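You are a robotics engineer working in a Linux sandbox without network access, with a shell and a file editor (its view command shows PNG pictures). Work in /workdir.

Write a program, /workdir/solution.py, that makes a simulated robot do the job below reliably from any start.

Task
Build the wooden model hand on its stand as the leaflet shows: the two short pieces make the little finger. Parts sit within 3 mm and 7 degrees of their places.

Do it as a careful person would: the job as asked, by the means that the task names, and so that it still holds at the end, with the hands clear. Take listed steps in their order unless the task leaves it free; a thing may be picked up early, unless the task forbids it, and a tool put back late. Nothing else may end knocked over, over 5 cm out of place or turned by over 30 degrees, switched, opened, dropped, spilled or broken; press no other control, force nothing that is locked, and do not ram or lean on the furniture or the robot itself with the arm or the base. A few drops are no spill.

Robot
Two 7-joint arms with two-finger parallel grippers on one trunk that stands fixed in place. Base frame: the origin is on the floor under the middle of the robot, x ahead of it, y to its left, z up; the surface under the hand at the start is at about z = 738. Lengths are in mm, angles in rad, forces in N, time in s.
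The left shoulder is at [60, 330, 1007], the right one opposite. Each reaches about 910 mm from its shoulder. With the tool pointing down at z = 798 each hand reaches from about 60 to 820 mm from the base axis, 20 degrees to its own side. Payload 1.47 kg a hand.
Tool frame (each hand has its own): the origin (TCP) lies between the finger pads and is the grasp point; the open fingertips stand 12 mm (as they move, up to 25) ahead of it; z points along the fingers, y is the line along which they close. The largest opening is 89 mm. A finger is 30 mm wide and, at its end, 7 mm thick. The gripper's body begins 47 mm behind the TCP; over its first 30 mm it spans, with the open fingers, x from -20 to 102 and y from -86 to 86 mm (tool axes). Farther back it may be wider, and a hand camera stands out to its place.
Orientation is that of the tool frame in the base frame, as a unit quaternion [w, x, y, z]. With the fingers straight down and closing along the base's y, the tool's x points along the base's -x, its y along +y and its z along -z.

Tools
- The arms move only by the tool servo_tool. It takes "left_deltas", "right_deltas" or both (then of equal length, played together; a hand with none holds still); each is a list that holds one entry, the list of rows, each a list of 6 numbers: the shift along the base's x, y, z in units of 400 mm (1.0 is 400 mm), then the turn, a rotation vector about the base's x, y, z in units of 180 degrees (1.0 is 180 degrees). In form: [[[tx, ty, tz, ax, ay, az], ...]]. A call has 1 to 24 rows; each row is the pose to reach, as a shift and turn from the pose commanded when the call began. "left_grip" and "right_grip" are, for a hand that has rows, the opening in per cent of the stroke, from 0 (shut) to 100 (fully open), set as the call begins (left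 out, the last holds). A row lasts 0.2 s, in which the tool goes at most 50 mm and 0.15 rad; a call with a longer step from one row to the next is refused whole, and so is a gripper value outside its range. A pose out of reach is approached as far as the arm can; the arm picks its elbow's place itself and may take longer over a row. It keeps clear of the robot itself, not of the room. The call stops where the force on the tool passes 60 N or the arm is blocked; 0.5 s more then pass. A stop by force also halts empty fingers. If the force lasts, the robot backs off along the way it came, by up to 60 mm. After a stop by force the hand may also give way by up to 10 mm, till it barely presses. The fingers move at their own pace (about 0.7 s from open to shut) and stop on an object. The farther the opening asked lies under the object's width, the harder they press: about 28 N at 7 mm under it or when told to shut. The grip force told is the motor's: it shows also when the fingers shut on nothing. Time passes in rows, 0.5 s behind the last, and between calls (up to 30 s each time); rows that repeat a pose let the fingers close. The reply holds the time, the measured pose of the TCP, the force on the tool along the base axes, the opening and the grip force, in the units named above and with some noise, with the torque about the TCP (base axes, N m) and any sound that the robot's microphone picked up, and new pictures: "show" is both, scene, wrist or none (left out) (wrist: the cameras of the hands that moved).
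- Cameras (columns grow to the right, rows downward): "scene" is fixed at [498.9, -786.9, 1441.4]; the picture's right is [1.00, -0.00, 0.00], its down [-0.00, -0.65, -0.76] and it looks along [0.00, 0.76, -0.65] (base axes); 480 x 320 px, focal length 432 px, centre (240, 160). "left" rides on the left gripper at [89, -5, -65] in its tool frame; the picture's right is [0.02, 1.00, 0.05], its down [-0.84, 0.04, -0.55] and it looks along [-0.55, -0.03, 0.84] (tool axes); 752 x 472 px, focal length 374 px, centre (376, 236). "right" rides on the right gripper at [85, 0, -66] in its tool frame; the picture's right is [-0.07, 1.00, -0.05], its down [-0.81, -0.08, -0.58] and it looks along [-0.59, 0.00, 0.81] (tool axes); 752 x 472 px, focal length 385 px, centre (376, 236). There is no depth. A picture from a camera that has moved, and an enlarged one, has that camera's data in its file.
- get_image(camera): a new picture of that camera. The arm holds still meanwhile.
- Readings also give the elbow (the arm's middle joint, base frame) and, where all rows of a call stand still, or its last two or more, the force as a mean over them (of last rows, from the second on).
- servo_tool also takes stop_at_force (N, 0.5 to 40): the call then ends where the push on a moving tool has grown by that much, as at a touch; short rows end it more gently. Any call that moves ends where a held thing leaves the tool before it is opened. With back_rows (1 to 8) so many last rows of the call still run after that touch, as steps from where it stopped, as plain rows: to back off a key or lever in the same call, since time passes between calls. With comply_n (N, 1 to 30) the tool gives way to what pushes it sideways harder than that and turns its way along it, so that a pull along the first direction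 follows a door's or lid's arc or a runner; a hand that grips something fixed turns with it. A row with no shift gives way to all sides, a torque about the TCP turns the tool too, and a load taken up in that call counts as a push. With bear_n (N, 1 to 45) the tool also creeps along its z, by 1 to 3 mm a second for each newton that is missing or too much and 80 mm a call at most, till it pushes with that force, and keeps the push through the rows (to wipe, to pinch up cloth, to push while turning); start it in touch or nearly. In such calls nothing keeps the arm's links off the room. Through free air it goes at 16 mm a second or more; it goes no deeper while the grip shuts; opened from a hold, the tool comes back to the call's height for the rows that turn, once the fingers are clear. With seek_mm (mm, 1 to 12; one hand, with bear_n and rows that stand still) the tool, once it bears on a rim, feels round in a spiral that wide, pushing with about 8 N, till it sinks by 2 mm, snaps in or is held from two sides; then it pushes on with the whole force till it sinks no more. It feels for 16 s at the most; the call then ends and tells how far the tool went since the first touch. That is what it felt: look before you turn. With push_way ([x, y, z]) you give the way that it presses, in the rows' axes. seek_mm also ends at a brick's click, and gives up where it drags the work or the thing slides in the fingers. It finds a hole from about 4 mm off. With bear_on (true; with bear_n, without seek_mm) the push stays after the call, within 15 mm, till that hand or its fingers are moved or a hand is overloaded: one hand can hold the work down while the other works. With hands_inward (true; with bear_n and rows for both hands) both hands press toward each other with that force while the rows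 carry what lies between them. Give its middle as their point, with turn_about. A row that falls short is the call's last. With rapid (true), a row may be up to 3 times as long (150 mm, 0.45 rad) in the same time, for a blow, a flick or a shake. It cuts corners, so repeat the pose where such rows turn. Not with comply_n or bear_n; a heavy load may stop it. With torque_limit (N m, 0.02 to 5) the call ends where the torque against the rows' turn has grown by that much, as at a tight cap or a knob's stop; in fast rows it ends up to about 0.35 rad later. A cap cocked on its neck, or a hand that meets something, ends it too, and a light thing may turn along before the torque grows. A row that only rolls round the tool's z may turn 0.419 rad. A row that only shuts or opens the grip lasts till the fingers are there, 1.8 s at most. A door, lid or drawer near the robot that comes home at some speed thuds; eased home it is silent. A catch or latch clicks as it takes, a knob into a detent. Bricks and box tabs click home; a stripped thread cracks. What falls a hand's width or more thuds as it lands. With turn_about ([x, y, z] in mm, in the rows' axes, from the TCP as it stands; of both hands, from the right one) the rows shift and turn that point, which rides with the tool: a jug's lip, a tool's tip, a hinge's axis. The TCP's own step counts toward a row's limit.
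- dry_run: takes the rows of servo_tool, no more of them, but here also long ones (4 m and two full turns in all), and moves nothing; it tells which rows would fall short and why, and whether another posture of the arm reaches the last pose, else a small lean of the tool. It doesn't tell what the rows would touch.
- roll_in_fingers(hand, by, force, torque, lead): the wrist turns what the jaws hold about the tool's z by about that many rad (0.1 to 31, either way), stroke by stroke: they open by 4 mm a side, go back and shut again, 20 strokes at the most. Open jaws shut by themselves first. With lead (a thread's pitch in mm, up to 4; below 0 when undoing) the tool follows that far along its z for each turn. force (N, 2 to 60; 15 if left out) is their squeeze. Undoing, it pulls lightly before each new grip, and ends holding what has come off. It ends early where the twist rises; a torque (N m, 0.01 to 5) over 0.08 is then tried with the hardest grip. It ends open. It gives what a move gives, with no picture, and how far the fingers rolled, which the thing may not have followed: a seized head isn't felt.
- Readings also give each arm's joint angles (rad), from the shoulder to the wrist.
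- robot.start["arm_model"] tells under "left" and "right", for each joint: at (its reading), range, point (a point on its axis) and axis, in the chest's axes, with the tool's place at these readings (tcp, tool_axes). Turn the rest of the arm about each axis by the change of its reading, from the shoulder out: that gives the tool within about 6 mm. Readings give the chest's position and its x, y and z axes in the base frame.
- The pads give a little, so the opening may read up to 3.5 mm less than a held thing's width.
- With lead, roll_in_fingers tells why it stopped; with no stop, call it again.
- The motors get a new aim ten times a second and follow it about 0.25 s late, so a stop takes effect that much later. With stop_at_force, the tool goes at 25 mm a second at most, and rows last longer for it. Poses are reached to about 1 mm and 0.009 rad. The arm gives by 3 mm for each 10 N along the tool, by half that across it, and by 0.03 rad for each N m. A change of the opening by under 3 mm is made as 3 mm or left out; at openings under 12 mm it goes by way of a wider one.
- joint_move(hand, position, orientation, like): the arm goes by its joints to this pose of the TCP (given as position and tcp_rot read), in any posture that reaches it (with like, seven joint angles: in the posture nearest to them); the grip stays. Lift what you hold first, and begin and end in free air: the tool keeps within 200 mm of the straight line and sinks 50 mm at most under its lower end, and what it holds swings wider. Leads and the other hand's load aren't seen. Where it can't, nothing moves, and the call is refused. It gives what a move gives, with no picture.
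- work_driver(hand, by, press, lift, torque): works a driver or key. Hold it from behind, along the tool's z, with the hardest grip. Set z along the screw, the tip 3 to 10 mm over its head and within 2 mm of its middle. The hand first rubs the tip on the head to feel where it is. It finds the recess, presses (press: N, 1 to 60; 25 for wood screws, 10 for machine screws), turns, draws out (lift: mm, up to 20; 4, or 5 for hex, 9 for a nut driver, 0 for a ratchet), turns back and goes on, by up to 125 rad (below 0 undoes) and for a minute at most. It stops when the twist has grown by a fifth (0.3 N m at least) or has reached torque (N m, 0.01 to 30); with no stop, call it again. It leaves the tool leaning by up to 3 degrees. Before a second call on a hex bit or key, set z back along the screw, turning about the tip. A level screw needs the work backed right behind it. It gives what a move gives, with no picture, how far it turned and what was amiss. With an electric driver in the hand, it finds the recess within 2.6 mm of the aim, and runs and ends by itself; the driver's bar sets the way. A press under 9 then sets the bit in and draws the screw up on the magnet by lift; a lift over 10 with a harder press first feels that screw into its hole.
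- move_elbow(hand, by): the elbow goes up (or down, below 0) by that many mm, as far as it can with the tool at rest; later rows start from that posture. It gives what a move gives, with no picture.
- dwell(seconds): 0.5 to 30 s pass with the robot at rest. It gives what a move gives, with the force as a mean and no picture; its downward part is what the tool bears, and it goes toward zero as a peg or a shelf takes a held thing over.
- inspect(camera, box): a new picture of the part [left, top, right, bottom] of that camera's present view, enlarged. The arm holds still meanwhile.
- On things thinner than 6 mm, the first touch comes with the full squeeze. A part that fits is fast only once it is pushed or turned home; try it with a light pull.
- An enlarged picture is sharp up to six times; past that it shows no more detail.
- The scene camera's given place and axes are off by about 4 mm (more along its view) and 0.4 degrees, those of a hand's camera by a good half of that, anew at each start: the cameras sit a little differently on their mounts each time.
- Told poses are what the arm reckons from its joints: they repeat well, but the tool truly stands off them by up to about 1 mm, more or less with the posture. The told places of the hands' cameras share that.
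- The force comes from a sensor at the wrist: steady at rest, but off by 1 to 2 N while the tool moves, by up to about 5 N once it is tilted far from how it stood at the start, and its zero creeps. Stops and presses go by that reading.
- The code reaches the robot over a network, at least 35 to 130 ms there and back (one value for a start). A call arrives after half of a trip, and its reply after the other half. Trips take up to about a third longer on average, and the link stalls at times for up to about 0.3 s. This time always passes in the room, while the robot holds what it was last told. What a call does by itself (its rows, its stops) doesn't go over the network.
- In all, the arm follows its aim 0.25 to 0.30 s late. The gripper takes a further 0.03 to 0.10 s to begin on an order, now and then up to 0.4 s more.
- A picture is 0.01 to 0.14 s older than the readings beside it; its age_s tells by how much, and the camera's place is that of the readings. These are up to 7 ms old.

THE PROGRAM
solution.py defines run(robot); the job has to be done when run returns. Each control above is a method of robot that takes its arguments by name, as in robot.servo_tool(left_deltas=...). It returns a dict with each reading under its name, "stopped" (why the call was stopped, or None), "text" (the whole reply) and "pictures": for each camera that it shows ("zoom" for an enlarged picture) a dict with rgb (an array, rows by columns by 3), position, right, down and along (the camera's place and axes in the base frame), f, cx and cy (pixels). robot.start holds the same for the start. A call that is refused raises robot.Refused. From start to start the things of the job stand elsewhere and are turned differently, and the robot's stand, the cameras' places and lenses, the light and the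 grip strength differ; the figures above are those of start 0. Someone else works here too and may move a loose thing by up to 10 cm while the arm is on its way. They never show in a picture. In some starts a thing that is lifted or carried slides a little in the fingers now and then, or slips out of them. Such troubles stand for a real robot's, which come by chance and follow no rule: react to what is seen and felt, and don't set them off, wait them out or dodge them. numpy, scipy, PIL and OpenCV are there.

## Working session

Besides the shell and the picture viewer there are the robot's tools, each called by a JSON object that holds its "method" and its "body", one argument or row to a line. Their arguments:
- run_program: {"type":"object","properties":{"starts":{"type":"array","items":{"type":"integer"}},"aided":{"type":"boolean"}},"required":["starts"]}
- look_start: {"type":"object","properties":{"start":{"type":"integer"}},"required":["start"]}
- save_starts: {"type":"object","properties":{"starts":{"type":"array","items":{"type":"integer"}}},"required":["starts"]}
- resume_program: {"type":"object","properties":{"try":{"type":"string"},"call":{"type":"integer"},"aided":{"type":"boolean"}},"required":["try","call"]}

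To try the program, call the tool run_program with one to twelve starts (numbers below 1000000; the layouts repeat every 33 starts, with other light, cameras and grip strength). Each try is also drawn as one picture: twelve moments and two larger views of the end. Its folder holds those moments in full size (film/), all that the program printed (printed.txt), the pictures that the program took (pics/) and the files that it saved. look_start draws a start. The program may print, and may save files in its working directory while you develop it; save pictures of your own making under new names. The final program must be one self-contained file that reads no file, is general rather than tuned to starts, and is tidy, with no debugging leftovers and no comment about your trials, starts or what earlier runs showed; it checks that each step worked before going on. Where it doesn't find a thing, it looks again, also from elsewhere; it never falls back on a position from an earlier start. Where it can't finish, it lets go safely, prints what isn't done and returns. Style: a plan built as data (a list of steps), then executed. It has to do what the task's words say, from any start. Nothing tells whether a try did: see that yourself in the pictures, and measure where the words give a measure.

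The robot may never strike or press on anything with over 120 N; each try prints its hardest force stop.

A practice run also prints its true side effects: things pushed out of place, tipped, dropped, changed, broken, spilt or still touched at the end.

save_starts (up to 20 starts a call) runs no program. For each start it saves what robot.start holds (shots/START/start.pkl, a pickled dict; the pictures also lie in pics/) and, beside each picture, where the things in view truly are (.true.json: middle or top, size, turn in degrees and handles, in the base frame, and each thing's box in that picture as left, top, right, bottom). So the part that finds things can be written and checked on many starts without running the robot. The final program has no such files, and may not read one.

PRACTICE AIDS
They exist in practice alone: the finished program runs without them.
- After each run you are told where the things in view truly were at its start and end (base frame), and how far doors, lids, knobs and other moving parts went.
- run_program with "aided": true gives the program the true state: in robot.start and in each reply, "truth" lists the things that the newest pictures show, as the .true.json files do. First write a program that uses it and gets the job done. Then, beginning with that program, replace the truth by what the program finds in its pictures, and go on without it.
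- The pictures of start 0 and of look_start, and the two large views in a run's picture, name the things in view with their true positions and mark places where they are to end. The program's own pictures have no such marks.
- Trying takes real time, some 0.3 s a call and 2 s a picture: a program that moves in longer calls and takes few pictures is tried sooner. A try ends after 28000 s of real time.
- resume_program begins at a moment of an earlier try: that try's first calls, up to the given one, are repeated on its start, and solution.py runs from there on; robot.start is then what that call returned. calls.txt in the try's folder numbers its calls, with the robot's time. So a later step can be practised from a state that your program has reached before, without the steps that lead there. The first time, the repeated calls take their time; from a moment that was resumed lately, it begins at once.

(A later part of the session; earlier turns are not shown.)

```bash
cd /workdir && cat src/g_bench.py; cat dev/trace.py dev/fault.py dev/gstat.py dev/t10.py dev/lib.py
```

```text
# ----------------------------------------------- looking and moving about

EYE_HEIGHT = 1200.0
MAST = padded(np.linspace([-30, 0, 700], [-30, 0, 1700], 25), 60)

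# Where the cameras go to look over the table and what they aim at, from its middle.
TOUR = [((-270, 260), (-190, 200)), ((-130, 200), (-30, 110)), ((110, 170), (120, 90)), ((150, 0), (150, 0)),
        ((-150, 0), (-40, 0)), ((-290, 60), (-240, 50)), ((-270, -150), (-190, -110)),
        ((-130, -200), (-20, -110)), ((130, -200), (130, -110))]
TOUR_SHIFTS = [(0, 0), (40, -90), (-40, 90), (70, 30), (-60, -50)]


class Bench:
    """Both arms, the cameras, and what is known of the things on the table."""

    def __init__(self, robot):
        self.link = Link(robot)
        self.arms = {name: Arm(self.link, name) for name in ("left", "right")}
        self.lenses = robot.start["pictures"]
        self.optics = Optics()
        for camera, picture in self.lenses.items():
            self.optics.balance(camera, picture["rgb"])
        backdrop = Survey(3 * list(itertools.starmap(self.view, self.lenses.items())), TABLE_GUESS).backdrop()
        self.fixtures = np.vstack([MAST, backdrop[backdrop[:, 2] > TABLE_GUESS + 150]])
        self.table = EYE_HEIGHT - 160
        self.clutter = np.zeros((0, 4))
        self.stand = self.hand = self.inland = None
        self.loose, self.spots, self.mistakes, self.alarms = [], [], [], []
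        self.shifts = itertools.cycle(TOUR_SHIFTS)
        eye, along = camera_pose(self.lenses["scene"])[:3, [3, 2]].T
        self.middle = (eye + along * (860 - eye[2]) / along[2])[:2] + [40, 0]
        self.parks = {}
        self.cameras = list(self.arms)

    @property
    def scale(self):
        return self.optics.scale

    @property
    def base(self):
        """What the next part goes onto."""
        return self.hand or self.stand

    def other(self, arm):
        return next(other for other in self.arms.values() if other is not arm)

    def parts(self):
        return [part for part in (self.stand, self.hand, *self.loose) if part]

    def view(self, camera, picture, point=None):
        """The picture as a view, in which the arms hide what they stand in front of."""
        view = View(picture, camera, self.optics)
        depth = np.inf if point is None else view.project(point)[1]
        for arm in self.arms.values():
            beyond = np.zeros_like(view.hidden)
            for hull, margin in arm.hulls():
                if view.project(hull)[1].min() - margin < depth + 10:
                    far = margin < 5 and arm.beyond_grip(hull, view.pose[:3, 3])
                    view.paint(beyond if far else view.hidden, hull, margin)
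            held = view.cover(arm.held.solids(self.scale) if arm.held else [], 4)
            view.hidden |= beyond | held if point is None else beyond & ~held
        return view

    def picture(self, camera):
        picture = self.link.call("get_image", camera=camera)["pictures"][camera]
        self.optics.balance(camera, picture["rgb"])
        return self.view(camera, picture)

    def close_up(self, camera, point, radius):
        """An enlarged view of what lies around a point, in a list that is empty if it is out of sight."""
        lens, arm = self.lenses[camera], self.arms.get(camera)
        local = carry(inverse(arm.pose @ arm.mount if arm else camera_pose(lens)), point)
        size = np.array(lens["rgb"].shape[1::-1])
        pixel = [lens["cx"], lens["cy"]] + lens["f"] * local[:2] / local[2]
        if local[2] < 40 or np.any(pixel < 0) or np.any(pixel > size):
            return []
        half = size / 2 * np.clip(2 * radius * lens["f"] / local[2] / size[1], 1 / 6, 0.95)
        pixel = np.clip(pixel, half, size - half)
        box = [round(v) for v in (*pixel - half, *pixel + half)]
        return [self.view(camera, self.link.call("inspect", camera=camera, box=box)["pictures"]["zoom"], point)]

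    def close_ups(self, point, radius, arm=None):
        """Enlarged views from all cameras; places count as the camera of this arm sees them."""
        views = [view for camera in self.cameras for view in self.close_up(camera, point, radius)]
        for view in views:
            view.doubt = 0.2 if arm and view.camera == arm.name else 1.5
        return views

    def room(self, arm, without=None, others=None, clouds=()):
        """What the arm must keep clear of; the other arm counts as parked, or in these postures."""
        other = self.other(arm)
        clouds = [self.clutter, self.fixtures, padded(other.shoulder + np.outer(range(0, 300, 50), -Z), 80), *clouds]
        clouds += [padded(part.points(SKIN, self.scale), 0) for part in self.parts() if part is not without]
        for joints in others or [self.parks.get(other, other.joints)]:
            hand = carry(other.frames(joints)[0], [[0, 0, 20], [0, 0, -50], [0, 0, -130], [85, 0, -90]])
            clouds += [padded(other.skeleton(joints), 80), padded(hand, 80)]
        return Room(self.table, clouds)

    def travel(self, arm, joints):
        """Brings the arm to a posture on a free way; a posture that it cannot get to is shunned for a while."""
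        move, rotvec = between(arm.pose, arm.frames(joints)[0])
        if np.linalg.norm(move) < 3 and np.linalg.norm(rotvec) < 0.03:
            return
        room = self.room(arm, others=[self.other(arm).joints])
        route = first(room.route(arm, joints, arm.held and self.scale * BOX[arm.held.kind], least) for least in (15, 6))
        arm.shunned.append(joints)
        if not route:
            raise Setback(f"the {arm.name} arm has no free way")
        for posture in route:
            arm.swing(posture)
        arm.shunned.pop()

    def retire(self, arm):
        """Parks the arm; if the other one bars its way, that one is parked first."""
        try:
            self.travel(arm, self.parks[arm])
        except Setback:
            for each in (self.other(arm), arm):
                self.travel(each, self.parks[each])

    def visit(self, arm, joints):
        """Travels with one arm while the other one watches from its parking place."""
        self.retire(self.other(arm))
        self.travel(arm, joints)

    def visited(self, arm, tools):
        """Visits one of these poses, if it can; tells if the arm got there."""
        for joints in itertools.islice(self.room(arm).postures(arm, tools), 2):
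            with contextlib.suppress(Setback):
                self.visit(arm, joints)
                return True
        return False

    def park(self):
        for arm in self.parks:
            self.retire(arm)

    def aim_parks(self, target):
        """Parks the hands at the sides, looking at the target, clear of it and of the scene camera's view."""
        beam = padded(np.linspace(self.lenses["scene"]["position"], target + 60 * Z, 40), 70)
        above = padded(np.linspace(target, target + 500 * Z, 11), 170)
        for arm in self.arms.values():
            tools = [tool for x, y in ((430, 470), (340, 470), (400, 380), (580, 440), (360, 300))
                     for tool in arm.lookouts(np.array([x, 30 + y * arm.side, EYE_HEIGHT]), target)]
            options = (joints for clouds in ([above, beam], [above], [])
                       for joints in self.room(arm, clouds=clouds).postures(arm, tools))
            self.parks[arm] = next(options, self.parks.get(arm, arm.joints))

    def watch(self, arm, point, others=None):
        """Sends an idle arm to look at a point from across the palm or the grip; tells if it got there."""
        holder = self.other(arm)
        y = (holder.pose if holder.held else self.base.pose)[:3, 1]
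        x = np.cross(y, Z)
        y = y * np.sign(y @ (arm.shoulder - point))
        tools = (arm.aimed(point + length * unit(side * y + skew * x + rise * Z), point, roll)
                 for skew in (0, 0.5, -0.5, 1, -1) for side in (1, -1) for rise in (0.5, 0.9)
                 for length in (280, 360) for roll in (0, 1.2, -1.2, 2.4, -2.4))
        for joints in itertools.islice(self.room(arm, others=others).postures(arm, tools), 3):
            with contextlib.suppress(Setback):
                self.travel(arm, joints)
                return True
        return False

    def tour(self):
        """Whole pictures of the table from many sides; each tour goes by other places."""
        middle = np.clip(self.middle, [520, -200], [620, 330])
        if not self.stand:
            for arm in self.arms.values():
                arm.slide(nudged(arm.pose, max(0, EYE_HEIGHT - 95 - arm.pose[2, 3]) * Z), 40)
                arm.set_opening(14)
            self.aim_parks(np.r_[middle, TABLE_GUESS])
        middle = middle + next(self.shifts)
        self.park()
        views = [self.picture(name) for name in self.arms]
        for eye, target in sorted(TOUR, key=lambda stop: middle[1] + stop[0][1] <= 0):
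            arm = self.arms["left" if middle[1] + eye[1] > 0 else "right"]
            if self.visited(arm, arm.lookouts(np.r_[middle + eye, EYE_HEIGHT], np.r_[middle + target, TABLE_GUESS])):
                views.append(self.picture(arm.name))
        return views

    def near_views(self, arm, point):
        """Views of a place from close by, with the hand turned three ways."""
        outward = turn(heading(point - arm.shoulder) * Z)
        views = []
        for yaw, pitches in ((1.3, (0, 0.4, 0.8)), (0, (1.2, 1.4)), (-1.3, (0, 0.4, 0.8))):
            if self.visited(arm, (shift(point) @ outward @ turn(-pitch * Y) @ turn(yaw * Z) @ turn(np.pi * X)
                                  @ shift(-carry(arm.mount, length * (Z - 0.12 * Y)))
                                  for length in (230, 300, 400) for pitch in pitches)):
                views += self.close_up(arm.name, point, 70)
        return views

    def examine(self, point):
        """Near views of a place, by the nearest free hand."""
        arm = min(self.arms.values(), key=lambda arm: (bool(arm.held), np.linalg.norm(point - arm.shoulder)))
        return self.near_views(arm, point) + self.close_up(self.other(arm).name, point, 70)

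    def calibrate(self, views):
        """Measures the table's height, the kit's size and the cameras' seats on the stand."""
        stand = Survey(views, table_height(views, TABLE_GUESS)).likeliest_stand()
        spread, unknown = [20, 20, 6, 1e-4, 1e-4, 0.5], ("scale", "left", "right")
        fit([stand], views, spread, (7, 6, 5, 4, 3, 3, 2, 2), calibrate=unknown)
        self.table = stand.pose[2, 3]
        self.clutter = Survey(views, self.table).clutter()
        middle = stand.middle(self.scale)
        self.aim_parks(middle)
        views = views + [view for arm in self.arms.values() for view in self.near_views(arm, middle)]
        fit([stand], views, spread, (5, 4, 3, 2, 2, 1.5, 1.5), calibrate=unknown)
        if stand.support < 0.45 or abs(self.scale - 1) > 0.15:
            self.optics.reset()
            raise Setback("the stand could not be measured")
        self.stand = stand

    def calibrate_scene(self):
        """Takes the fixed camera into use if its true direction can be found from the parts."""
        self.cameras = list(self.arms)
        views = self.close_up("scene", self.stand.middle(self.scale), 130)
        parts = [part.copy() for part in self.parts()[:2]]
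        for tilt in sorted(lattice([-2, -2], [2, 2], 1) * 0.008, key=np.linalg.norm) if views else ():
            self.optics.trim["scene"] = np.r_[0, 0, 0, tilt, 0]
            fit(parts, views, FIXED, (12, 9, 7, 5, 3, 2, 1.5), calibrate=["scene"])
            if max(part.support for part in parts) > 0.55:
                self.cameras.append("scene")
                return
        self.optics.trim["scene"] = np.zeros(6)

    def find_tenon(self):
        """Turns the stand's pose to where its tenon fits the close-ups best."""
        views = self.close_ups(carry(self.stand.pose, 45 * Z), 45)
        tries = [Part("stand", self.stand.pose @ spin) for spin in spins(16)[:8]]
        for part in tries:
            fit([part], views, UPRIGHT, (3, 2, 1.5, 1), self.loose)
        self.stand = max(tries, key=lambda part: part.support)

    def find_stand(self):
        """Looks over the table and finds the stand and what is built on it; returns the survey."""
        views = self.tour()
        if not self.stand:
            self.calibrate(views)
        survey = Survey(views, self.table)
        self.stand = survey.confirmed(survey.likeliest_stand())
        self.hand = survey.find_hand(self.stand, self.base.built)
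        if self.hand:
            self.stand.pose = self.hand.pose @ shift(-self.scale * SEATS["wrist"][:3, 3])
            survey.accept(self.hand)
        survey.accept(self.stand)
        self.aim_parks(self.stand.middle(self.scale))
        self.park()
        return survey

    def find_loose(self, survey, wanted):
        """Finds the wanted parts on the table, and all else that is in the way."""
        former, self.loose = self.loose, []
        if "palm" in wanted:
            self.loose.append(survey.find_palm())
            survey.accept(self.loose[0])
        self.clutter = survey.clutter()
        pieces = [kind for kind in wanted if kind in PIECES]
        self.loose += survey.find_pieces(pieces, self.examine, former, self.mistakes)
        self.clutter, self.spots, self.inland = survey.clutter(), survey.free_spots(), survey.inland
        self.park()
        self.calibrate_scene()
        if not self.hand:
            self.find_tenon()

    def gone(self, part, views):
        """Whether these views show no wood at the part's place, and close-ups no outline of it."""
        shares = []
        for view in views:
            pixels = view.project(part.points(INSIDE, self.scale))[0]
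            seen = view.read(view.hidden, pixels, 1) == 0
            if seen.mean() > 0.6:
                shares.append(np.mean((view.read(view.warmth, pixels[seen]) > 0.04)
                                      | (view.read(view.light, pixels[seen]) > 240)))
        if max(shares, default=1) > 0.4:
            return False
        part = part.copy()
        fit([part], self.close_ups(*part.sphere(self.scale)), STEADY, (2.5, 1.5, 1))
        return part.support < SEEN

    def check_unmoved(self):
        """Makes sure that the parts are still in their places; a place that was checked in a survey since is left out."""
        views = [self.picture(name) for name in self.arms]
        for part in self.parts():
            if all(distance(part.pose, pose) > 4 for pose in self.alarms) and self.gone(part, views):
                self.alarms.append(part.pose)
                raise Setback(f"the {part.kind} is no longer where it was")




# ---- dev tracing (not part of the final program)
import pickle as _pk, time as _tm, traceback as _tb
np.set_printoptions(precision=2, suppress=True, linewidth=200)
_run, _fit, _B, _REC, _TRUE, _N = run, fit, [], [], {}, [0]
def _wrap(cls, name, after=None, before=None):
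    f = getattr(cls, name)
    def g(self, *a, **k):
        if before: before(self, *a, **k)
        r = f(self, *a, **k)
        if after: after(self, r, *a, **k)
        return r
    setattr(cls, name, g)
def _p(*a): print(f"[{_N[0]} t{_B[0].link.readings['time']:.0f} c{_tm.process_time():.0f}]", *a, flush=True)
def _called(self, r, control, **k):
    _N[0] += 1
    if r.get('stopped'): _p('  STOP', control, k.get('stop_at_force'), r['stopped'])
    if k.get('seek_mm'): _p('  SEEK', [l for l in r['text'].split('\n') if ':' not in l[:25]])
    for l in r['text'].split('\n'):
        if 'sound' in l or 'heard' in l: _p('  SOUND', l)
_wrap(Link, 'call', _called)
_call = Link.call
def _call2(self, control, **k):
    try: return _call(self, control, **k)
    except Setback as e:
        _p('  REFUSED', e, *([k['hand'], self.readings[k['hand'] + '_position'], self.readings[k['hand'] + '_joint angles'], np.array(k['position']), np.array(k['like'])] if control == 'joint_move' else [])); raise
Link.call = _call2
_wrap(Bench, '__init__', lambda s, r, *a: _B.append(s))
def _viewed(s, v, camera, picture, point=None):
    v.n = _N[0]; v.gain = s.optics.gains[camera].copy()
_wrap(Bench, 'view', _viewed)
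def _pack(v): return dict(camera=v.camera, n=v.n, told=v.told, f=v.f, middle=v.middle, jpg=cv2.imencode('.png' if _N[0] < 0 else '.jpg', v.rgb, [1, 98, 7, 0x111111])[1], hidden=cv2.imencode('.png', v.hidden)[1], gain=v.gain, doubt=v.doubt)
_SEENV = {}
def fit(parts, views, spread=UPRIGHT, reaches=(6, 4, 2.5, 1.5, 1), around=(), calibrate=()):
    import sys
    if not views: return _p('  NO VIEWS')
    who = sys._getframe(1).f_code.co_name
    if who == 'fitted': who = 'sight' if reaches[0] == 7 else 'sits'
    pp = lambda ps: [(p.kind, p.pose.copy(), [s.name for s in p.built], p.support) for p in ps]
    before = pp(parts); op = views[0].optics; o0 = (op.scale, {k: v.copy() for k, v in op.trim.items()})
    _fit(parts, views, spread, reaches, around, calibrate)
    for v in views:
        if v.n not in _SEENV: _SEENV[v.n] = _pack(v)
    if who == 'match' and reaches[0] == 7: return
    _REC.append(dict(n=_N[0], who=who, before=before, after=pp(parts), around=pp([p for p in around if p not in parts]), views=[v.n for v in views], slack=[v.slack for v in views], spread=spread, reaches=reaches, calibrate=calibrate, optics=o0))
    if who == 'match': return parts[0].support > .45 and _p('  near', ''.join(v.camera[0] for v in views), parts[0].kind, parts[0].middle(op.scale).round(), parts[0].upright, '%.2f' % parts[0].support)
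    if who == 'find_tenon' or who == 'identify' and reaches[0] < 8 and parts[0].support < .6: return
    if who == 'sight' and spread[0] is not STEADY: who = 'slid'
    if who == 'slid' and parts[0].support < .55: return
    _p(' ', who, ''.join(v.camera[0] for v in views), *[f"{p.kind} {p.support:.2f} e{p.evidence:.0f} d{between(b[1], p.pose)[0].round(1)} r{np.degrees(between(b[1], p.pose)[1]).round(1)}" for p, b in zip(parts, before)], *([round(op.scale, 3), op.trim['scene'] * [1, 1, 1, 1e3, 1e3, 1e3]] if calibrate == ['scene'] else []))
def _state(s):
    pp = lambda p: p and (p.kind, p.pose.copy(), [t.name for t in p.built], p.support)
    return dict(n=_N[0], who='state', readings={k: v for k, v in s.link.readings.items() if k != 'pictures'}, table=s.table, clutter=np.float32(s.clutter), fixtures=s.fixtures, spots=s.spots, stand=pp(s.stand), hand=pp(s.hand), loose=[pp(p) for p in s.loose],
                parks={a.name: j for a, j in s.parks.items()}, optics=(s.scale, {k: v.copy() for k, v in s.optics.trim.items()}), held={a.name: (pp(a.held), tuple(a.grip)) for a in s.arms.values() if a.held})
_wrap(Bench, 'tour', lambda s, r: _REC.append(dict(n=_N[0], who='tour', views=[v.n for v in r])) or [_SEENV.setdefault(v.n, _pack(v)) for v in r])
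_wrap(Bench, 'watch', lambda s, r, arm, *a: _p('  watch', arm.name, r, arm.pose[:3, 3].round()))
_wrap(Bench, 'find_loose', lambda s, r, sv, w: _p('SURVEY table %.1f' % s.table, *[f"\n     {p.kind} {p.middle(s.scale).round()} up {p.pose[2,2]:.1f} yaw {np.degrees(heading(p.pose[:, 0])):.0f} m{p.merit:.2f} s{p.support:.2f}" for p in s.parts()]))
def _gr(t): return f"tcp{t[:3,3].round(1)} z{t[:3,2].round(2)}"
_wrap(Builder, 'choose', lambda s, m, step: _p('CHOOSE', step.name, m.arm.name, m.part.pose[:3, 3].round(), f"cost {m.grip.cost:.1f}+{m.take.cost:.1f}+{m.give.cost:.1f}", _gr(m.grip.tool), 'to', m.give.tool[:3, 3].round()), lambda s, step: _REC.append(_state(s)))
_wrap(Builder, 'deliver', None, lambda s, arm, step: _REC.append(_state(s)))
_wrap(Builder, 'put', None, lambda s, arm, reach, step=None: _p(' PUT', step and step.name, f"open {arm.opening - arm.grip.width:.1f} cost {reach.cost:.1f}", _gr(reach.tool), 'x', reach.tool[:3, 0].round(1)))
_wrap(Builder, 'press_home', lambda s, r, arm, goal, up, pin: _p('  home', np.array(misfit(arm.held.pose, goal, up)), s.link.readings[arm.name + '_ft_force']), lambda s, arm, goal, up, pin: _p('  above', np.array(misfit(arm.held.pose, goal, up)), s.link.readings[arm.name + '_ft_force']))
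def _noted(s, part, step):
    m, r = between(part.pose, aligned(part, s.base.seat(step, s.scale), False)); _p('  NOTE %.1f mm %.1f deg' % (np.linalg.norm(m), np.degrees(np.linalg.norm(r))))
_wrap(Builder, 'note', None, _noted)
def run(robot):
    try:
        _run(robot)
    except Exception:
        print('CRASH', _tb.format_exc())
    _p('END')
    start = {**robot.start, 'pictures': {n: {**p, 'rgb': np.zeros(p['rgb'].shape[:2] + (0,))} for n, p in robot.start['pictures'].items()}}
    _pk.dump((start, _REC, _SEENV), open('rec.pkl', 'wb'))
    print('\n' * 3000)
# ---- dev only: lets parts fall on purpose, to practise the recovery
_rng, _plan, _put = [None], {}, Builder.put
def _faulty(self, arm, reach, step):
    if _rng[0] is None:
        r = _rng[0] = np.random.default_rng(int(abs(self.link.robot.start['left_position'][1]) * 10))
        for k in FAULTS(r): _plan[PLAN[k].name] = r.choice(KINDS)
        _p('FAULTS', _plan)
    how = _plan.pop(step.name, None) if step else None
    if how == 'letgo':
        self.visit(arm, reach.loaded); self.let_go(arm); raise Setback('test let go')
    if how:
        if how == 'late': self.visit(arm, reach.loaded); arm.slide(nudged(arm.pose, np.r_[_rng[0].normal(0, 10, 2), 15]))
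        if how == 'early': arm.slide(nudged(arm.pose, 30 * Z, _rng[0].normal(0, .2, 3)))
        _p('DROP', how, arm.pose[:3, 3]); arm.set_opening(arm.grip.width + 6); arm.set_opening(0)
    return _put(self, arm, reach, step)
Builder.put = _faulty
FAULTS = lambda r: [0, *r.choice(range(1, 10), 2, replace=False)]
KINDS = ['late', 'early', 'early', 'late', 'letgo']
ACTIONS_PER_STEP = 12
exec(open('/workdir/dev/lib.py').read())
import re,collections
T=collections.defaultdict(list)
for d in sorted(glob.glob('/workdir/runs/01[6-9]_*')+glob.glob('/workdir/runs/0[2-9]*')):
    cur=None
    for l in open(d+'/printed.txt'):
        m=re.search(r'CHOOSE (.*?) (left|right) .*cost ([\d.]+)\+.*tcp\[(.*?)\] z\[(.*?)\]',l)
        if m:
            k=STEP[m[1]].kind; tcp=np.array(m[4].split(),float); z=np.array(m[5].split(),float); cur=None
            if k=='palm' or abs(z[1])>.1: continue
            pitch=round(np.degrees(np.arctan2(z[0],-z[2]))/5)*5; p=np.radians(pitch); s=1 if pitch>-30 else -1
            over=s*tcp[0]+(25*abs(np.sin(p)) if s*pitch>=0 else 13*abs(np.sin(p)))+15*abs(np.cos(p))
            cur=['?',tcp[2]]; T[k,pitch,round(over*2)/2].append(cur); cur.append(m[3])
        elif cur and ' PUT ' in l and cur[0]=='?': cur[0]=re.search(r'open -?(\S+)',l)[1]
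        elif cur and 'DROP' in l: cur=None
        elif cur and ('left the tool' in l or 'did not close' in l): cur[0]+='X'; cur=None
for k in sorted(T): print(k,'cost',sorted({c[2] for c in T[k]}),len(T[k]),' '.join(f'{a}*{n}' if n>1 else a for a,n in sorted(collections.Counter(c[0] for c in T[k]).items())))
# t10.py RUN N : plans for pieces that lie at random free places near the way of a carry
exec(open('/workdir/dev/sim.py').read().split("if __name__")[0])
import io
N=int(sys.argv[1])
for run in sys.argv[2:]:
  R=Rec(run); sts=[r for r in R.recs if r['who']=='state']; t=[r for r in R.recs if r['who']=='tour'][0]; op=R.optics(sts[0])
  S=Survey([R.view(n,op) for n in t['views']],sts[0]['table']); [S.accept(R.part(p)) for p in [sts[0]['stand'],*sts[0]['loose']]]; C=S.clutter()
  sts=[s for s in sts if s['hand'] and not s['held']]; rng=np.random.default_rng(int(run)); out=[]
  while len(out)<N:
    b=R.builder(sts[rng.integers(len(sts))]); b.clutter=C; b.inland=S.inland; step=b.undone()[0]; p=[p for p in b.loose if p.kind==step.kind][0]
    xy=p.pose[:2,3]+rng.random()*(b.stand.pose[:2,3]-p.pose[:2,3])+rng.normal(0,55,2)
    if not cells_at(S.top&ndimage.binary_dilation(S.inland,iterations=8),xy[None])[0]: continue
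    lev=15.1 if np.linalg.norm(xy-b.stand.pose[:2,3])<50 else 12 if cells_at(ndimage.binary_erosion(S.boards),xy[None])[0] else 0
    p.pose=shift([*xy,b.table+lev*b.scale])@lying_poses(p.kind,b.scale,36)[rng.integers(36)]
    if b.room(b.arms['left'],p).gap(shift(2*Z)@p.pose,[(b.scale*BOX[p.kind],0)])<-.5: continue
    u=b.undone; b.undone=lambda:[s for s in u() if s is step]; b.loose=[q for q in b.loose if q is p or q.kind!=p.kind]
    with contextlib.redirect_stdout(io.StringIO()) as o: r=dry(b)
    out.append(r)
    if r[0]=='F':
        c=np.int32([(620-xy[1])/2.4,(1100-xy[0])/2.4]); im=plan_view(b); cv2.circle(im,tuple(map(int,c)),14,(255,0,255)); cv2.imwrite(f'/tmp/fail_{run}_{len(out)}.png',cv2.resize(cv2.getRectSubPix(im,(120,120),tuple(map(float,c))),(240,240)))
    if r[0]=='F': print(' ',run,step.kind,xy.round(),lev,'stand %.0f'%np.linalg.norm(xy-b.stand.pose[:2,3]),'leaflet %.0f'%((xy-S.leaflets[0].middle)@S.leaflets[0].back),r,o.getvalue().strip()[-30:],flush=True)
  print(run,sum(r[0]=='o' for r in out),'/',N,flush=True)
import glob,sys,time
sys.path.insert(0,'/workdir/dev')
for f in sorted(glob.glob('/workdir/src/[a-y]_*.py')): exec(compile(open(f).read(),f,'exec'))
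from pk import *; from sheet import sheet; from tab import load
np.set_printoptions(precision=2,suppress=True,linewidth=170)
KIND={'wrist stand':'stand','wooden palm':'palm','thick thumb':'thumb','long finger joint':'long joint','short finger joint':'short joint','long fingertip':'long tip','short fingertip':'short tip'}
def true_part(t):
    P=shift([*t['centre'][:2],t['foot_top_z'][0]])@turn(Z*np.radians(t['yaw']))
    if 'palm' in t['name']: P=P@shift(X*7.9*t['size'][2]/95)
    return Part(KIND[t['name']],P)
def overlay(v,parts,around=(),k=1):
    o=cv2.resize(np.ascontiguousarray(v.rgb[...,::-1]),None,fx=k,fy=k,interpolation=cv2.INTER_CUBIC)
    for p in parts:
        e=v.edges(p,v.surroundings(p,[*parts,*around]),1.2)
        if e is None: continue
        for (x,y),g,r,t in zip(v.project(e.points)[0],e.gap,e.grain,e.trust):
            cv2.circle(o,(int(((x+.5)*k-.5)*16),int(((y+.5)*k-.5)*16)),14,((255,60,0) if t>.5 else (255,255,0)) if t and abs(g)<0.4+0.8*r else (0,0,255),-1,cv2.LINE_AA,4)
    return o
class _R: pass
def survey_data(L):
    S=pickle.load(open(glob.glob(f'/workdir/runs/01[1-4]_start{132+L}/survey.pkl')[0],'rb'))
    r=_R(); r.start={**S[0][2],'pictures':{n:p for n,p,_ in S[:3]}}
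    link=Link(r); arms={n:Arm(link,n) for n in('left','right')}; op=Optics(); views=[]; T={}
    for n,p,rd in S:
        link.readings=rd; op.balance(n,p['rgb']); v=View(p,n,op)
        for a in arms.values():
            for h,m in a.hulls(): v.paint(v.hidden,h,m)
        views.append(v)
        for t in rd.get('truth') or []:
            if 'centre' in t: T[(t['name'],round(t['centre'][0]/15),round(t['centre'][1]/15))]=t
    U=[]
    for t in T.values():
        if not any(u['name']==t['name'] and np.linalg.norm(np.subtract(u['centre'],t['centre']))<12 for u in U): U.append(t)
    return views,U,arms
def crops(views,parts,r=70,size=150,around=()):
    out=[]
    for v in views:
        px,d=v.project(parts[0].middle(v.optics.scale)); h=r*v.f/d; k=size/2/h
        if d<20 or k>8: out.append(np.zeros((size,size,3),np.uint8)); continue
        o=overlay(v,parts,around,k); hid=cv2.resize(v.hidden,o.shape[1::-1])>0; o[hid]=o[hid]//2+np.uint8([60,0,60])
        out.append(cv2.warpAffine(o,np.float32([[1,0,size/2-px[0]*k],[0,1,size/2-px[1]*k]]),(size,size)))
    return out
STEP={s.name:s for s in PLAN}
class Rec:
    def __init__(s,run):
        s.dir=sorted(glob.glob(f'/workdir/runs/{run}' if '_' in str(run) else f'/workdir/runs/*_start{run}'))[-1]; s.start,s.recs,s.V=pickle.load(open(s.dir+'/rec.pkl','rb'))
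    def at(s,n,who=None): return [r for r in s.recs if r['n']==n and (r['who']==who if who else r['who'] not in('state','tour'))]
    def optics(s,r): op=Optics(); op.scale=r['optics'][0]; op.trim={k:v.copy() for k,v in r['optics'][1].items()}; return op
    def view(s,n,op):
        d=s.V[n]; op.gains[d['camera']]=d['gain']; T=d['told']
        v=View(dict(rgb=cv2.imdecode(d['jpg'],1),position=T[:3,3],right=T[:3,0],down=T[:3,1],along=T[:3,2],f=d['f'],cx=d['middle'][0]+.5,cy=d['middle'][1]+.5),d['camera'],op)
        v.hidden=cv2.imdecode(d['hidden'],0); v.doubt=d['doubt']; return v
    def part(s,t):
        if not t: return None
        p=Part(t[0],t[1].copy(),[STEP[n] for n in t[2]]); p.support=t[3]; return p
    def builder(s,r):
        rb=_R(); rb.start={**s.start,'pictures':{n:{**p,'rgb':np.zeros(p['rgb'].shape[:2]+(3,),np.uint8)} for n,p in s.start['pictures'].items()}}
        b=Builder(rb); b.link.readings=r['readings']; b.optics=s.optics(r); b.fixtures=r.get('fixtures',b.fixtures); b.table,b.clutter,b.spots=r['table'],r['clutter'],r['spots']
        b.stand,b.hand,b.loose=s.part(r['stand']),s.part(r['hand']),[s.part(p) for p in r['loose']]; b.parks={b.arms[n]:j for n,j in r['parks'].items()}
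        for n,(p,g) in r['held'].items(): b.arms[n].held,b.arms[n].grip=s.part(p),Grip(*g)
        return b
def shade(v,o): h=cv2.resize(v.hidden,o.shape[1::-1])>0; o[h]=o[h]//2+np.uint8([60,0,60]); return o
def world(L):
    R=Rec.__new__(Rec); R.start,r=pickle.load(open(f'/workdir/dev/worlds/{L}.pkl','rb')); return R.builder(r)
def plan_view(b,size=250):
    im=np.zeros((400,520,3),np.uint8); at=lambda p:(int((620-p[1])/2.4),int((1100-p[0])/2.4))
    for p in b.clutter[np.argsort(b.clutter[:,2])]:
        h=p[2]-b.table
        if p[3]<40: cv2.circle(im,at(p),1,(120,120,120) if p[3]>10 else (255,120,0) if p[3]==2 else (0,int(max(0,255-1.6*h)),255),-1)
    for q in b.parts():
        for p in q.points(SKIN,b.scale)[::3]: cv2.circle(im,at(p),1,(255,255,255),-1)
    for p in b.spots: cv2.circle(im,at(p),5,(0,255,0),2)
    return im
```

```bash
cd /workdir && python3 dev/gstat.py; cat dev/sim.py; cat dev/ed.py
```

```text
('long joint', 0, 11.5) cost ['0.0', '0.2'] 14 0.2*3 0.3*5 0.4*2 0.5 0.7 0.8*2
('long joint', 0, 15.0) cost ['0.0'] 15 0.2 0.3*3 0.4 0.6*6 0.7 0.8 0.9 ?
('long joint', 0, 18.5) cost ['0.0', '0.1', '0.2', '0.3'] 37 0.0 0.1*3 0.2*5 0.3*8 0.4*2 0.5*3 0.6*3 0.7*4 0.8*4 0.9*2 1.0*2
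('long joint', 20, 11.5) cost ['0.4', '0.5'] 7 0.4 0.6*2 0.7 0.8*2 1.3
('long joint', 20, 15.0) cost ['0.1', '0.3'] 4 0.1 0.4 0.7*2
('long joint', 20, 18.5) cost ['0.1', '0.3'] 13 0.3*2 0.4*2 0.5*2 0.6 0.7*3 0.9*2 ?
('long joint', 20, 22.0) cost ['0.2', '0.4', '0.5', '0.6'] 14 0.3 0.4*2 0.5 0.7*3 0.9*3 1.0*2 1.3 ?
('long joint', 40, 11.5) cost ['0.6', '0.7'] 18 0.5 0.6*3 0.7*2 0.8*7 1.0*2 1.2*2 1.3
('long joint', 40, 15.0) cost ['0.3'] 1 0.5
('long joint', 40, 18.5) cost ['0.2', '0.3', '0.6'] 15 0.1*4 0.3 0.4 0.5*5 0.7 0.8 1.0 1.2
('long joint', 40, 22.0) cost ['1.4'] 2 0.5 0.9
('long joint', 60, 15.0) cost ['0.8', '1.3'] 2 1.0*2
('long tip', -90, 4.5) cost ['1.6', '1.7'] 3 0.9 1.3 1.6
('long tip', -60, 4.5) cost ['2.8'] 1 2.2
('long tip', -20, 18.5) cost ['0.2'] 1 0.9
('long tip', 0, 11.5) cost ['0.0', '0.1'] 7 0.8*2 1.0*3 2.1 ?X
('long tip', 0, 15.0) cost ['0.0'] 6 0.9 1.1 1.2 1.3*2 1.4
('long tip', 0, 18.5) cost ['0.0', '0.1', '0.2'] 35 0.3 0.4 0.5*2 0.6*3 0.7*5 0.7X*2 0.8*4 0.9*2 1.0*3 1.1 1.2*2 1.3 1.4*2 1.6 1.8 1.9 2.0 ? ?X
('long tip', 20, 11.5) cost ['0.4'] 4 1.7 2.0 2.0X 2.4
('long tip', 20, 15.0) cost ['0.1'] 5 1.6*2 1.9 2.1 2.3
('long tip', 20, 18.5) cost ['0.1'] 26 0.4 0.6 0.7 0.8*6 0.9*3 1.0*2 1.1*4 1.2*2 1.3*2 1.3X 1.4 1.8 1.9
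('long tip', 20, 22.0) cost ['0.1', '0.3', '0.4', '0.5'] 15 0.9 1.2 1.6 1.7 1.8 1.9*3 2.0 2.2 2.3 2.4*2 ?*2
('long tip', 40, 11.5) cost ['0.6'] 11 1.5*2 1.7 1.8*5 1.9 2.0 2.2
('long tip', 40, 15.0) cost ['0.3', '0.4'] 5 0.8 0.9 2.0 2.2*2
('long tip', 40, 18.5) cost ['0.2'] 11 0.6 0.7*3 0.9 1.0*4 1.3*2
('long tip', 40, 22.0) cost ['1.2'] 1 1.8
('long tip', 60, 4.5) cost ['2.8'] 1 1.8
('long tip', 60, 8.0) cost ['1.2'] 1 1.8
('long tip', 60, 15.0) cost ['0.6'] 3 0.8 1.0*2
('long tip', 75, 4.5) cost ['1.8'] 1 2.1
('long tip', 90, 4.5) cost ['1.6'] 2 0.2 1.3
('short joint', -90, 4.5) cost ['2.7'] 1 0.5
('short joint', -20, 11.5) cost ['4.5'] 1 0.6
('short joint', -20, 15.0) cost ['2.3'] 5 0.4 0.6 0.8*3
('short joint', 0, 8.0) cost ['2.0', '2.1'] 2 0.5 0.7
('short joint', 0, 11.5) cost ['0.6', '0.8'] 4 0.2 0.3 0.6 ?
('short joint', 0, 18.5) cost ['0.5', '0.6', '0.7', '0.8', '0.9', '1.7'] 13 0.1 0.3*2 0.4*3 0.5*3 0.6*3 ?
('short joint', 0, 22.0) cost ['1.1', '1.2', '1.3', '2.1'] 6 0.4 0.5 0.7*2 0.8*2
('short joint', 20, 4.5) cost ['3.5'] 1 0.7
('short joint', 20, 11.5) cost ['0.7', '0.8', '0.9', '1.0'] 11 0.0 0.1 0.2 0.3*3 0.4 0.5 0.6 0.9*2
('short joint', 40, 11.5) cost ['2.4'] 2 0.7*2
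('short joint', 60, 11.5) cost ['1.9', '2.0'] 2 0.4 0.5
('short tip', -75, 4.5) cost ['1.9'] 2 ?X*2
('short tip', -60, 4.5) cost ['2.8'] 1 2.2X
('short tip', 0, 11.5) cost ['0.0', '0.1'] 6 0.3 0.5 0.6*2 0.7 1.1
('short tip', 0, 18.5) cost ['0.0', '0.1'] 14 0.1 0.3 0.5 0.6 0.7*4 0.8*2 0.9*3 1.1
('short tip', 0, 22.0) cost ['0.5', '0.6'] 6 0.5 0.5X 0.6 0.7*2 ?
('short tip', 20, 11.5) cost ['0.4'] 3 0.4 0.5 1.0
('short tip', 20, 15.0) cost ['0.1'] 1 0.5
('short tip', 40, 8.0) cost ['1.8', '1.9'] 2 1.6 1.9
('short tip', 40, 11.5) cost ['0.6'] 4 0.4 0.6 0.8 1.0
('short tip', 60, 4.5) cost ['2.8'] 2 2.1 2.1X
('short tip', 60, 11.5) cost ['1.0'] 1 1.0
('short tip', 90, 4.5) cost ['1.6'] 1 0.5
('thumb', 0, 15.0) cost ['0.0'] 8 1.2 1.3*2 1.4*2 1.5 1.7 2.2
('thumb', 20, 15.0) cost ['0.1'] 1 2.2
('thumb', 20, 18.5) cost ['0.1'] 9 0.9 1.0 1.3 1.4 2.3 2.4*2 2.6 ?
('thumb', 20, 22.0) cost ['0.1'] 2 0.9 1.2
('thumb', 40, 15.0) cost ['0.3'] 2 2.3 2.8
('thumb', 40, 18.5) cost ['0.2', '0.3'] 15 0.9*3 1.0*4 1.1 1.3*3 1.4 1.7X 1.9 2.6
('thumb', 40, 22.0) cost ['0.2'] 3 0.4*2 0.7
('thumb', 60, 15.0) cost ['0.6', '0.9'] 3 1.6 2.5*2
('thumb', 60, 18.5) cost ['0.5'] 2 0.6 1.2
('thumb', 60, 22.0) cost ['0.5'] 3 1.2 1.8 ?
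('thumb', 90, 4.5) cost ['1.6'] 2 2.0 2.4
('thumb', 110, 4.5) cost ['3.1'] 1 2.3
# kinematic dry run of the plan on stored worlds: sim.py [-v] L...
import os; os.environ['OMP_NUM_THREADS']=os.environ['OPENBLAS_NUM_THREADS']='1'
exec(open('/workdir/dev/lib.py').read()); cv2.setNumThreads(1)
class Fake:
    class Refused(Exception): pass
    def __init__(s,b): s.b=b; s.r=dict(b.link.readings,stopped=None); s.start=b.link.robot.start; s.n=0; s.width=0; s.lim=1
    def set(s,a,j):
        T=a.frames(j)[0]; x,y,z,w=Rotation.from_matrix(T[:3,:3]).as_quat()
        s.r={**s.r,a.name+'_position':T[:3,3],a.name+'_tcp_rot':[w,x,y,z],a.name+'_joint angles':j}; return s.r
    def joint_move(s,hand,position,orientation,like): s.n+=1; return s.set(s.b.arms[hand],np.array(like))
    def servo_tool(s,**k):
        for a in s.b.arms.values():
            if a.name+'_deltas' in k:
                row=np.array(k[a.name+'_deltas'][0][-1]); goal=nudged(a.frames(a.joints)[0],row[:3]*400,row[3:]*np.pi); j=a.joints
                for _ in range(12):
                    J,e=a.slope(j,goal); d=J.T@np.linalg.solve(J@J.T+1e-4*np.eye(6),e); j=j+d*min(1,.1/max(abs(d).max(),1e-9))
                s.set(a,j)
            if a.name+'_grip' in k: s.r={**s.r,a.name+'_opening':k[a.name+'_grip']*STROKE/100 or s.width-1}
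        return s.r
def dry(b,verbose=False,steps=None):
    f=b.link.robot=Fake(b); log=[]; b.close_up=lambda *a:[]; b.check_unmoved=lambda *a:None; b.identify=lambda *a:None; b.review=lambda:None
    def loc(p,*a): p.support=1; return p
    b.locate=loc; cnt=[0]
    def look(w):
        cnt[0]+=1
        if cnt[0]>1: raise KeyError('survey')
    b.take_stock=look
    b.sight=lambda arm,reach,step,c=0:aligned(arm.held,(b.hand or b.stand).seat(step,b.scale) if step else reach.place.pose,arm.held.kind=='palm')
    b.press_home=lambda arm,goal,*a:not arm.slide(goal@arm.grip.tool)
    pick,put=b.pick,b.put
    def pk(m):
        f.width=m.grip.width; log.append(f"{m.arm.name[0]}{np.degrees(np.arccos(-m.grip.tool[2,2])):.0f}{'p' if m.grip.width<8 else ''}{'_' if m.part.pose[2,2]<.7 else ''}/{m.cost:.1f}"); pick(m)
        if verbose: print(m.part.kind,m.arm.name,m.take.tool[:3,3],m.take.tool[:3,2],'grip',m.grip.tool[:3,3],m.grip.tool[:3,2],np.array([m.grip.cost,m.take.cost,m.give.cost]),m.give.tool[:3,2],round(time.process_time()-t0,1))
    def pt(arm,reach,step=None):
        if not step: log[-1]+='>REST' if reach.place.pose[2,2]>.7 else '>LAY'
        return put(arm,reach,step)
    def ps(m):
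        log.append(f"PUSH{m.arm.name[0]}{(m.take.place.up[:2]*LIFT).round()}")
        try: push(m)
        except Setback as e:
            if 'pushed' not in str(e): raise
        m.part.pose=nudged(m.part.pose,m.take.place.up*LIFT)
    push=b.push; b.push=ps; b.inland=np.ones(GRID_SIZE,bool) if b.inland is None else b.inland
    b.pick,b.put=pk,pt; t0=time.process_time()
    if not b.parks:
        b.aim_parks(b.stand.middle(b.scale))
        for a,j in b.parks.items(): b.link.readings=f.set(a,j); a.set_opening(14)
    try: b.execute(); ok=not b.undone(); b.park()
    except (KeyError,Setback) as e: ok=False
    return f"{'ok  ' if ok else 'FAIL'} {time.process_time()-t0:.0f}s j{f.n} "+' '.join(log)
if __name__=='__main__':
    for L in [a for a in sys.argv[1:] if a!='-v']: print(L,dry(world(int(L)),'-v' in sys.argv),flush=True)
def sub(p,*pairs):
    import glob
    p=glob.glob('/workdir/src/'+p+'_*.py')[0] if len(p)==1 else p; s=open(p).read()
    for a,b in pairs:
        if isinstance(a,tuple): i=s.index(a[0]); s=s[:i]+b+s[s.index(a[1],i) if a[1] else len(s):]
        else: assert s.count(a)==1,(p,a,s.count(a)); s=s.replace(a,b)
    open(p,'w').write(s)
```

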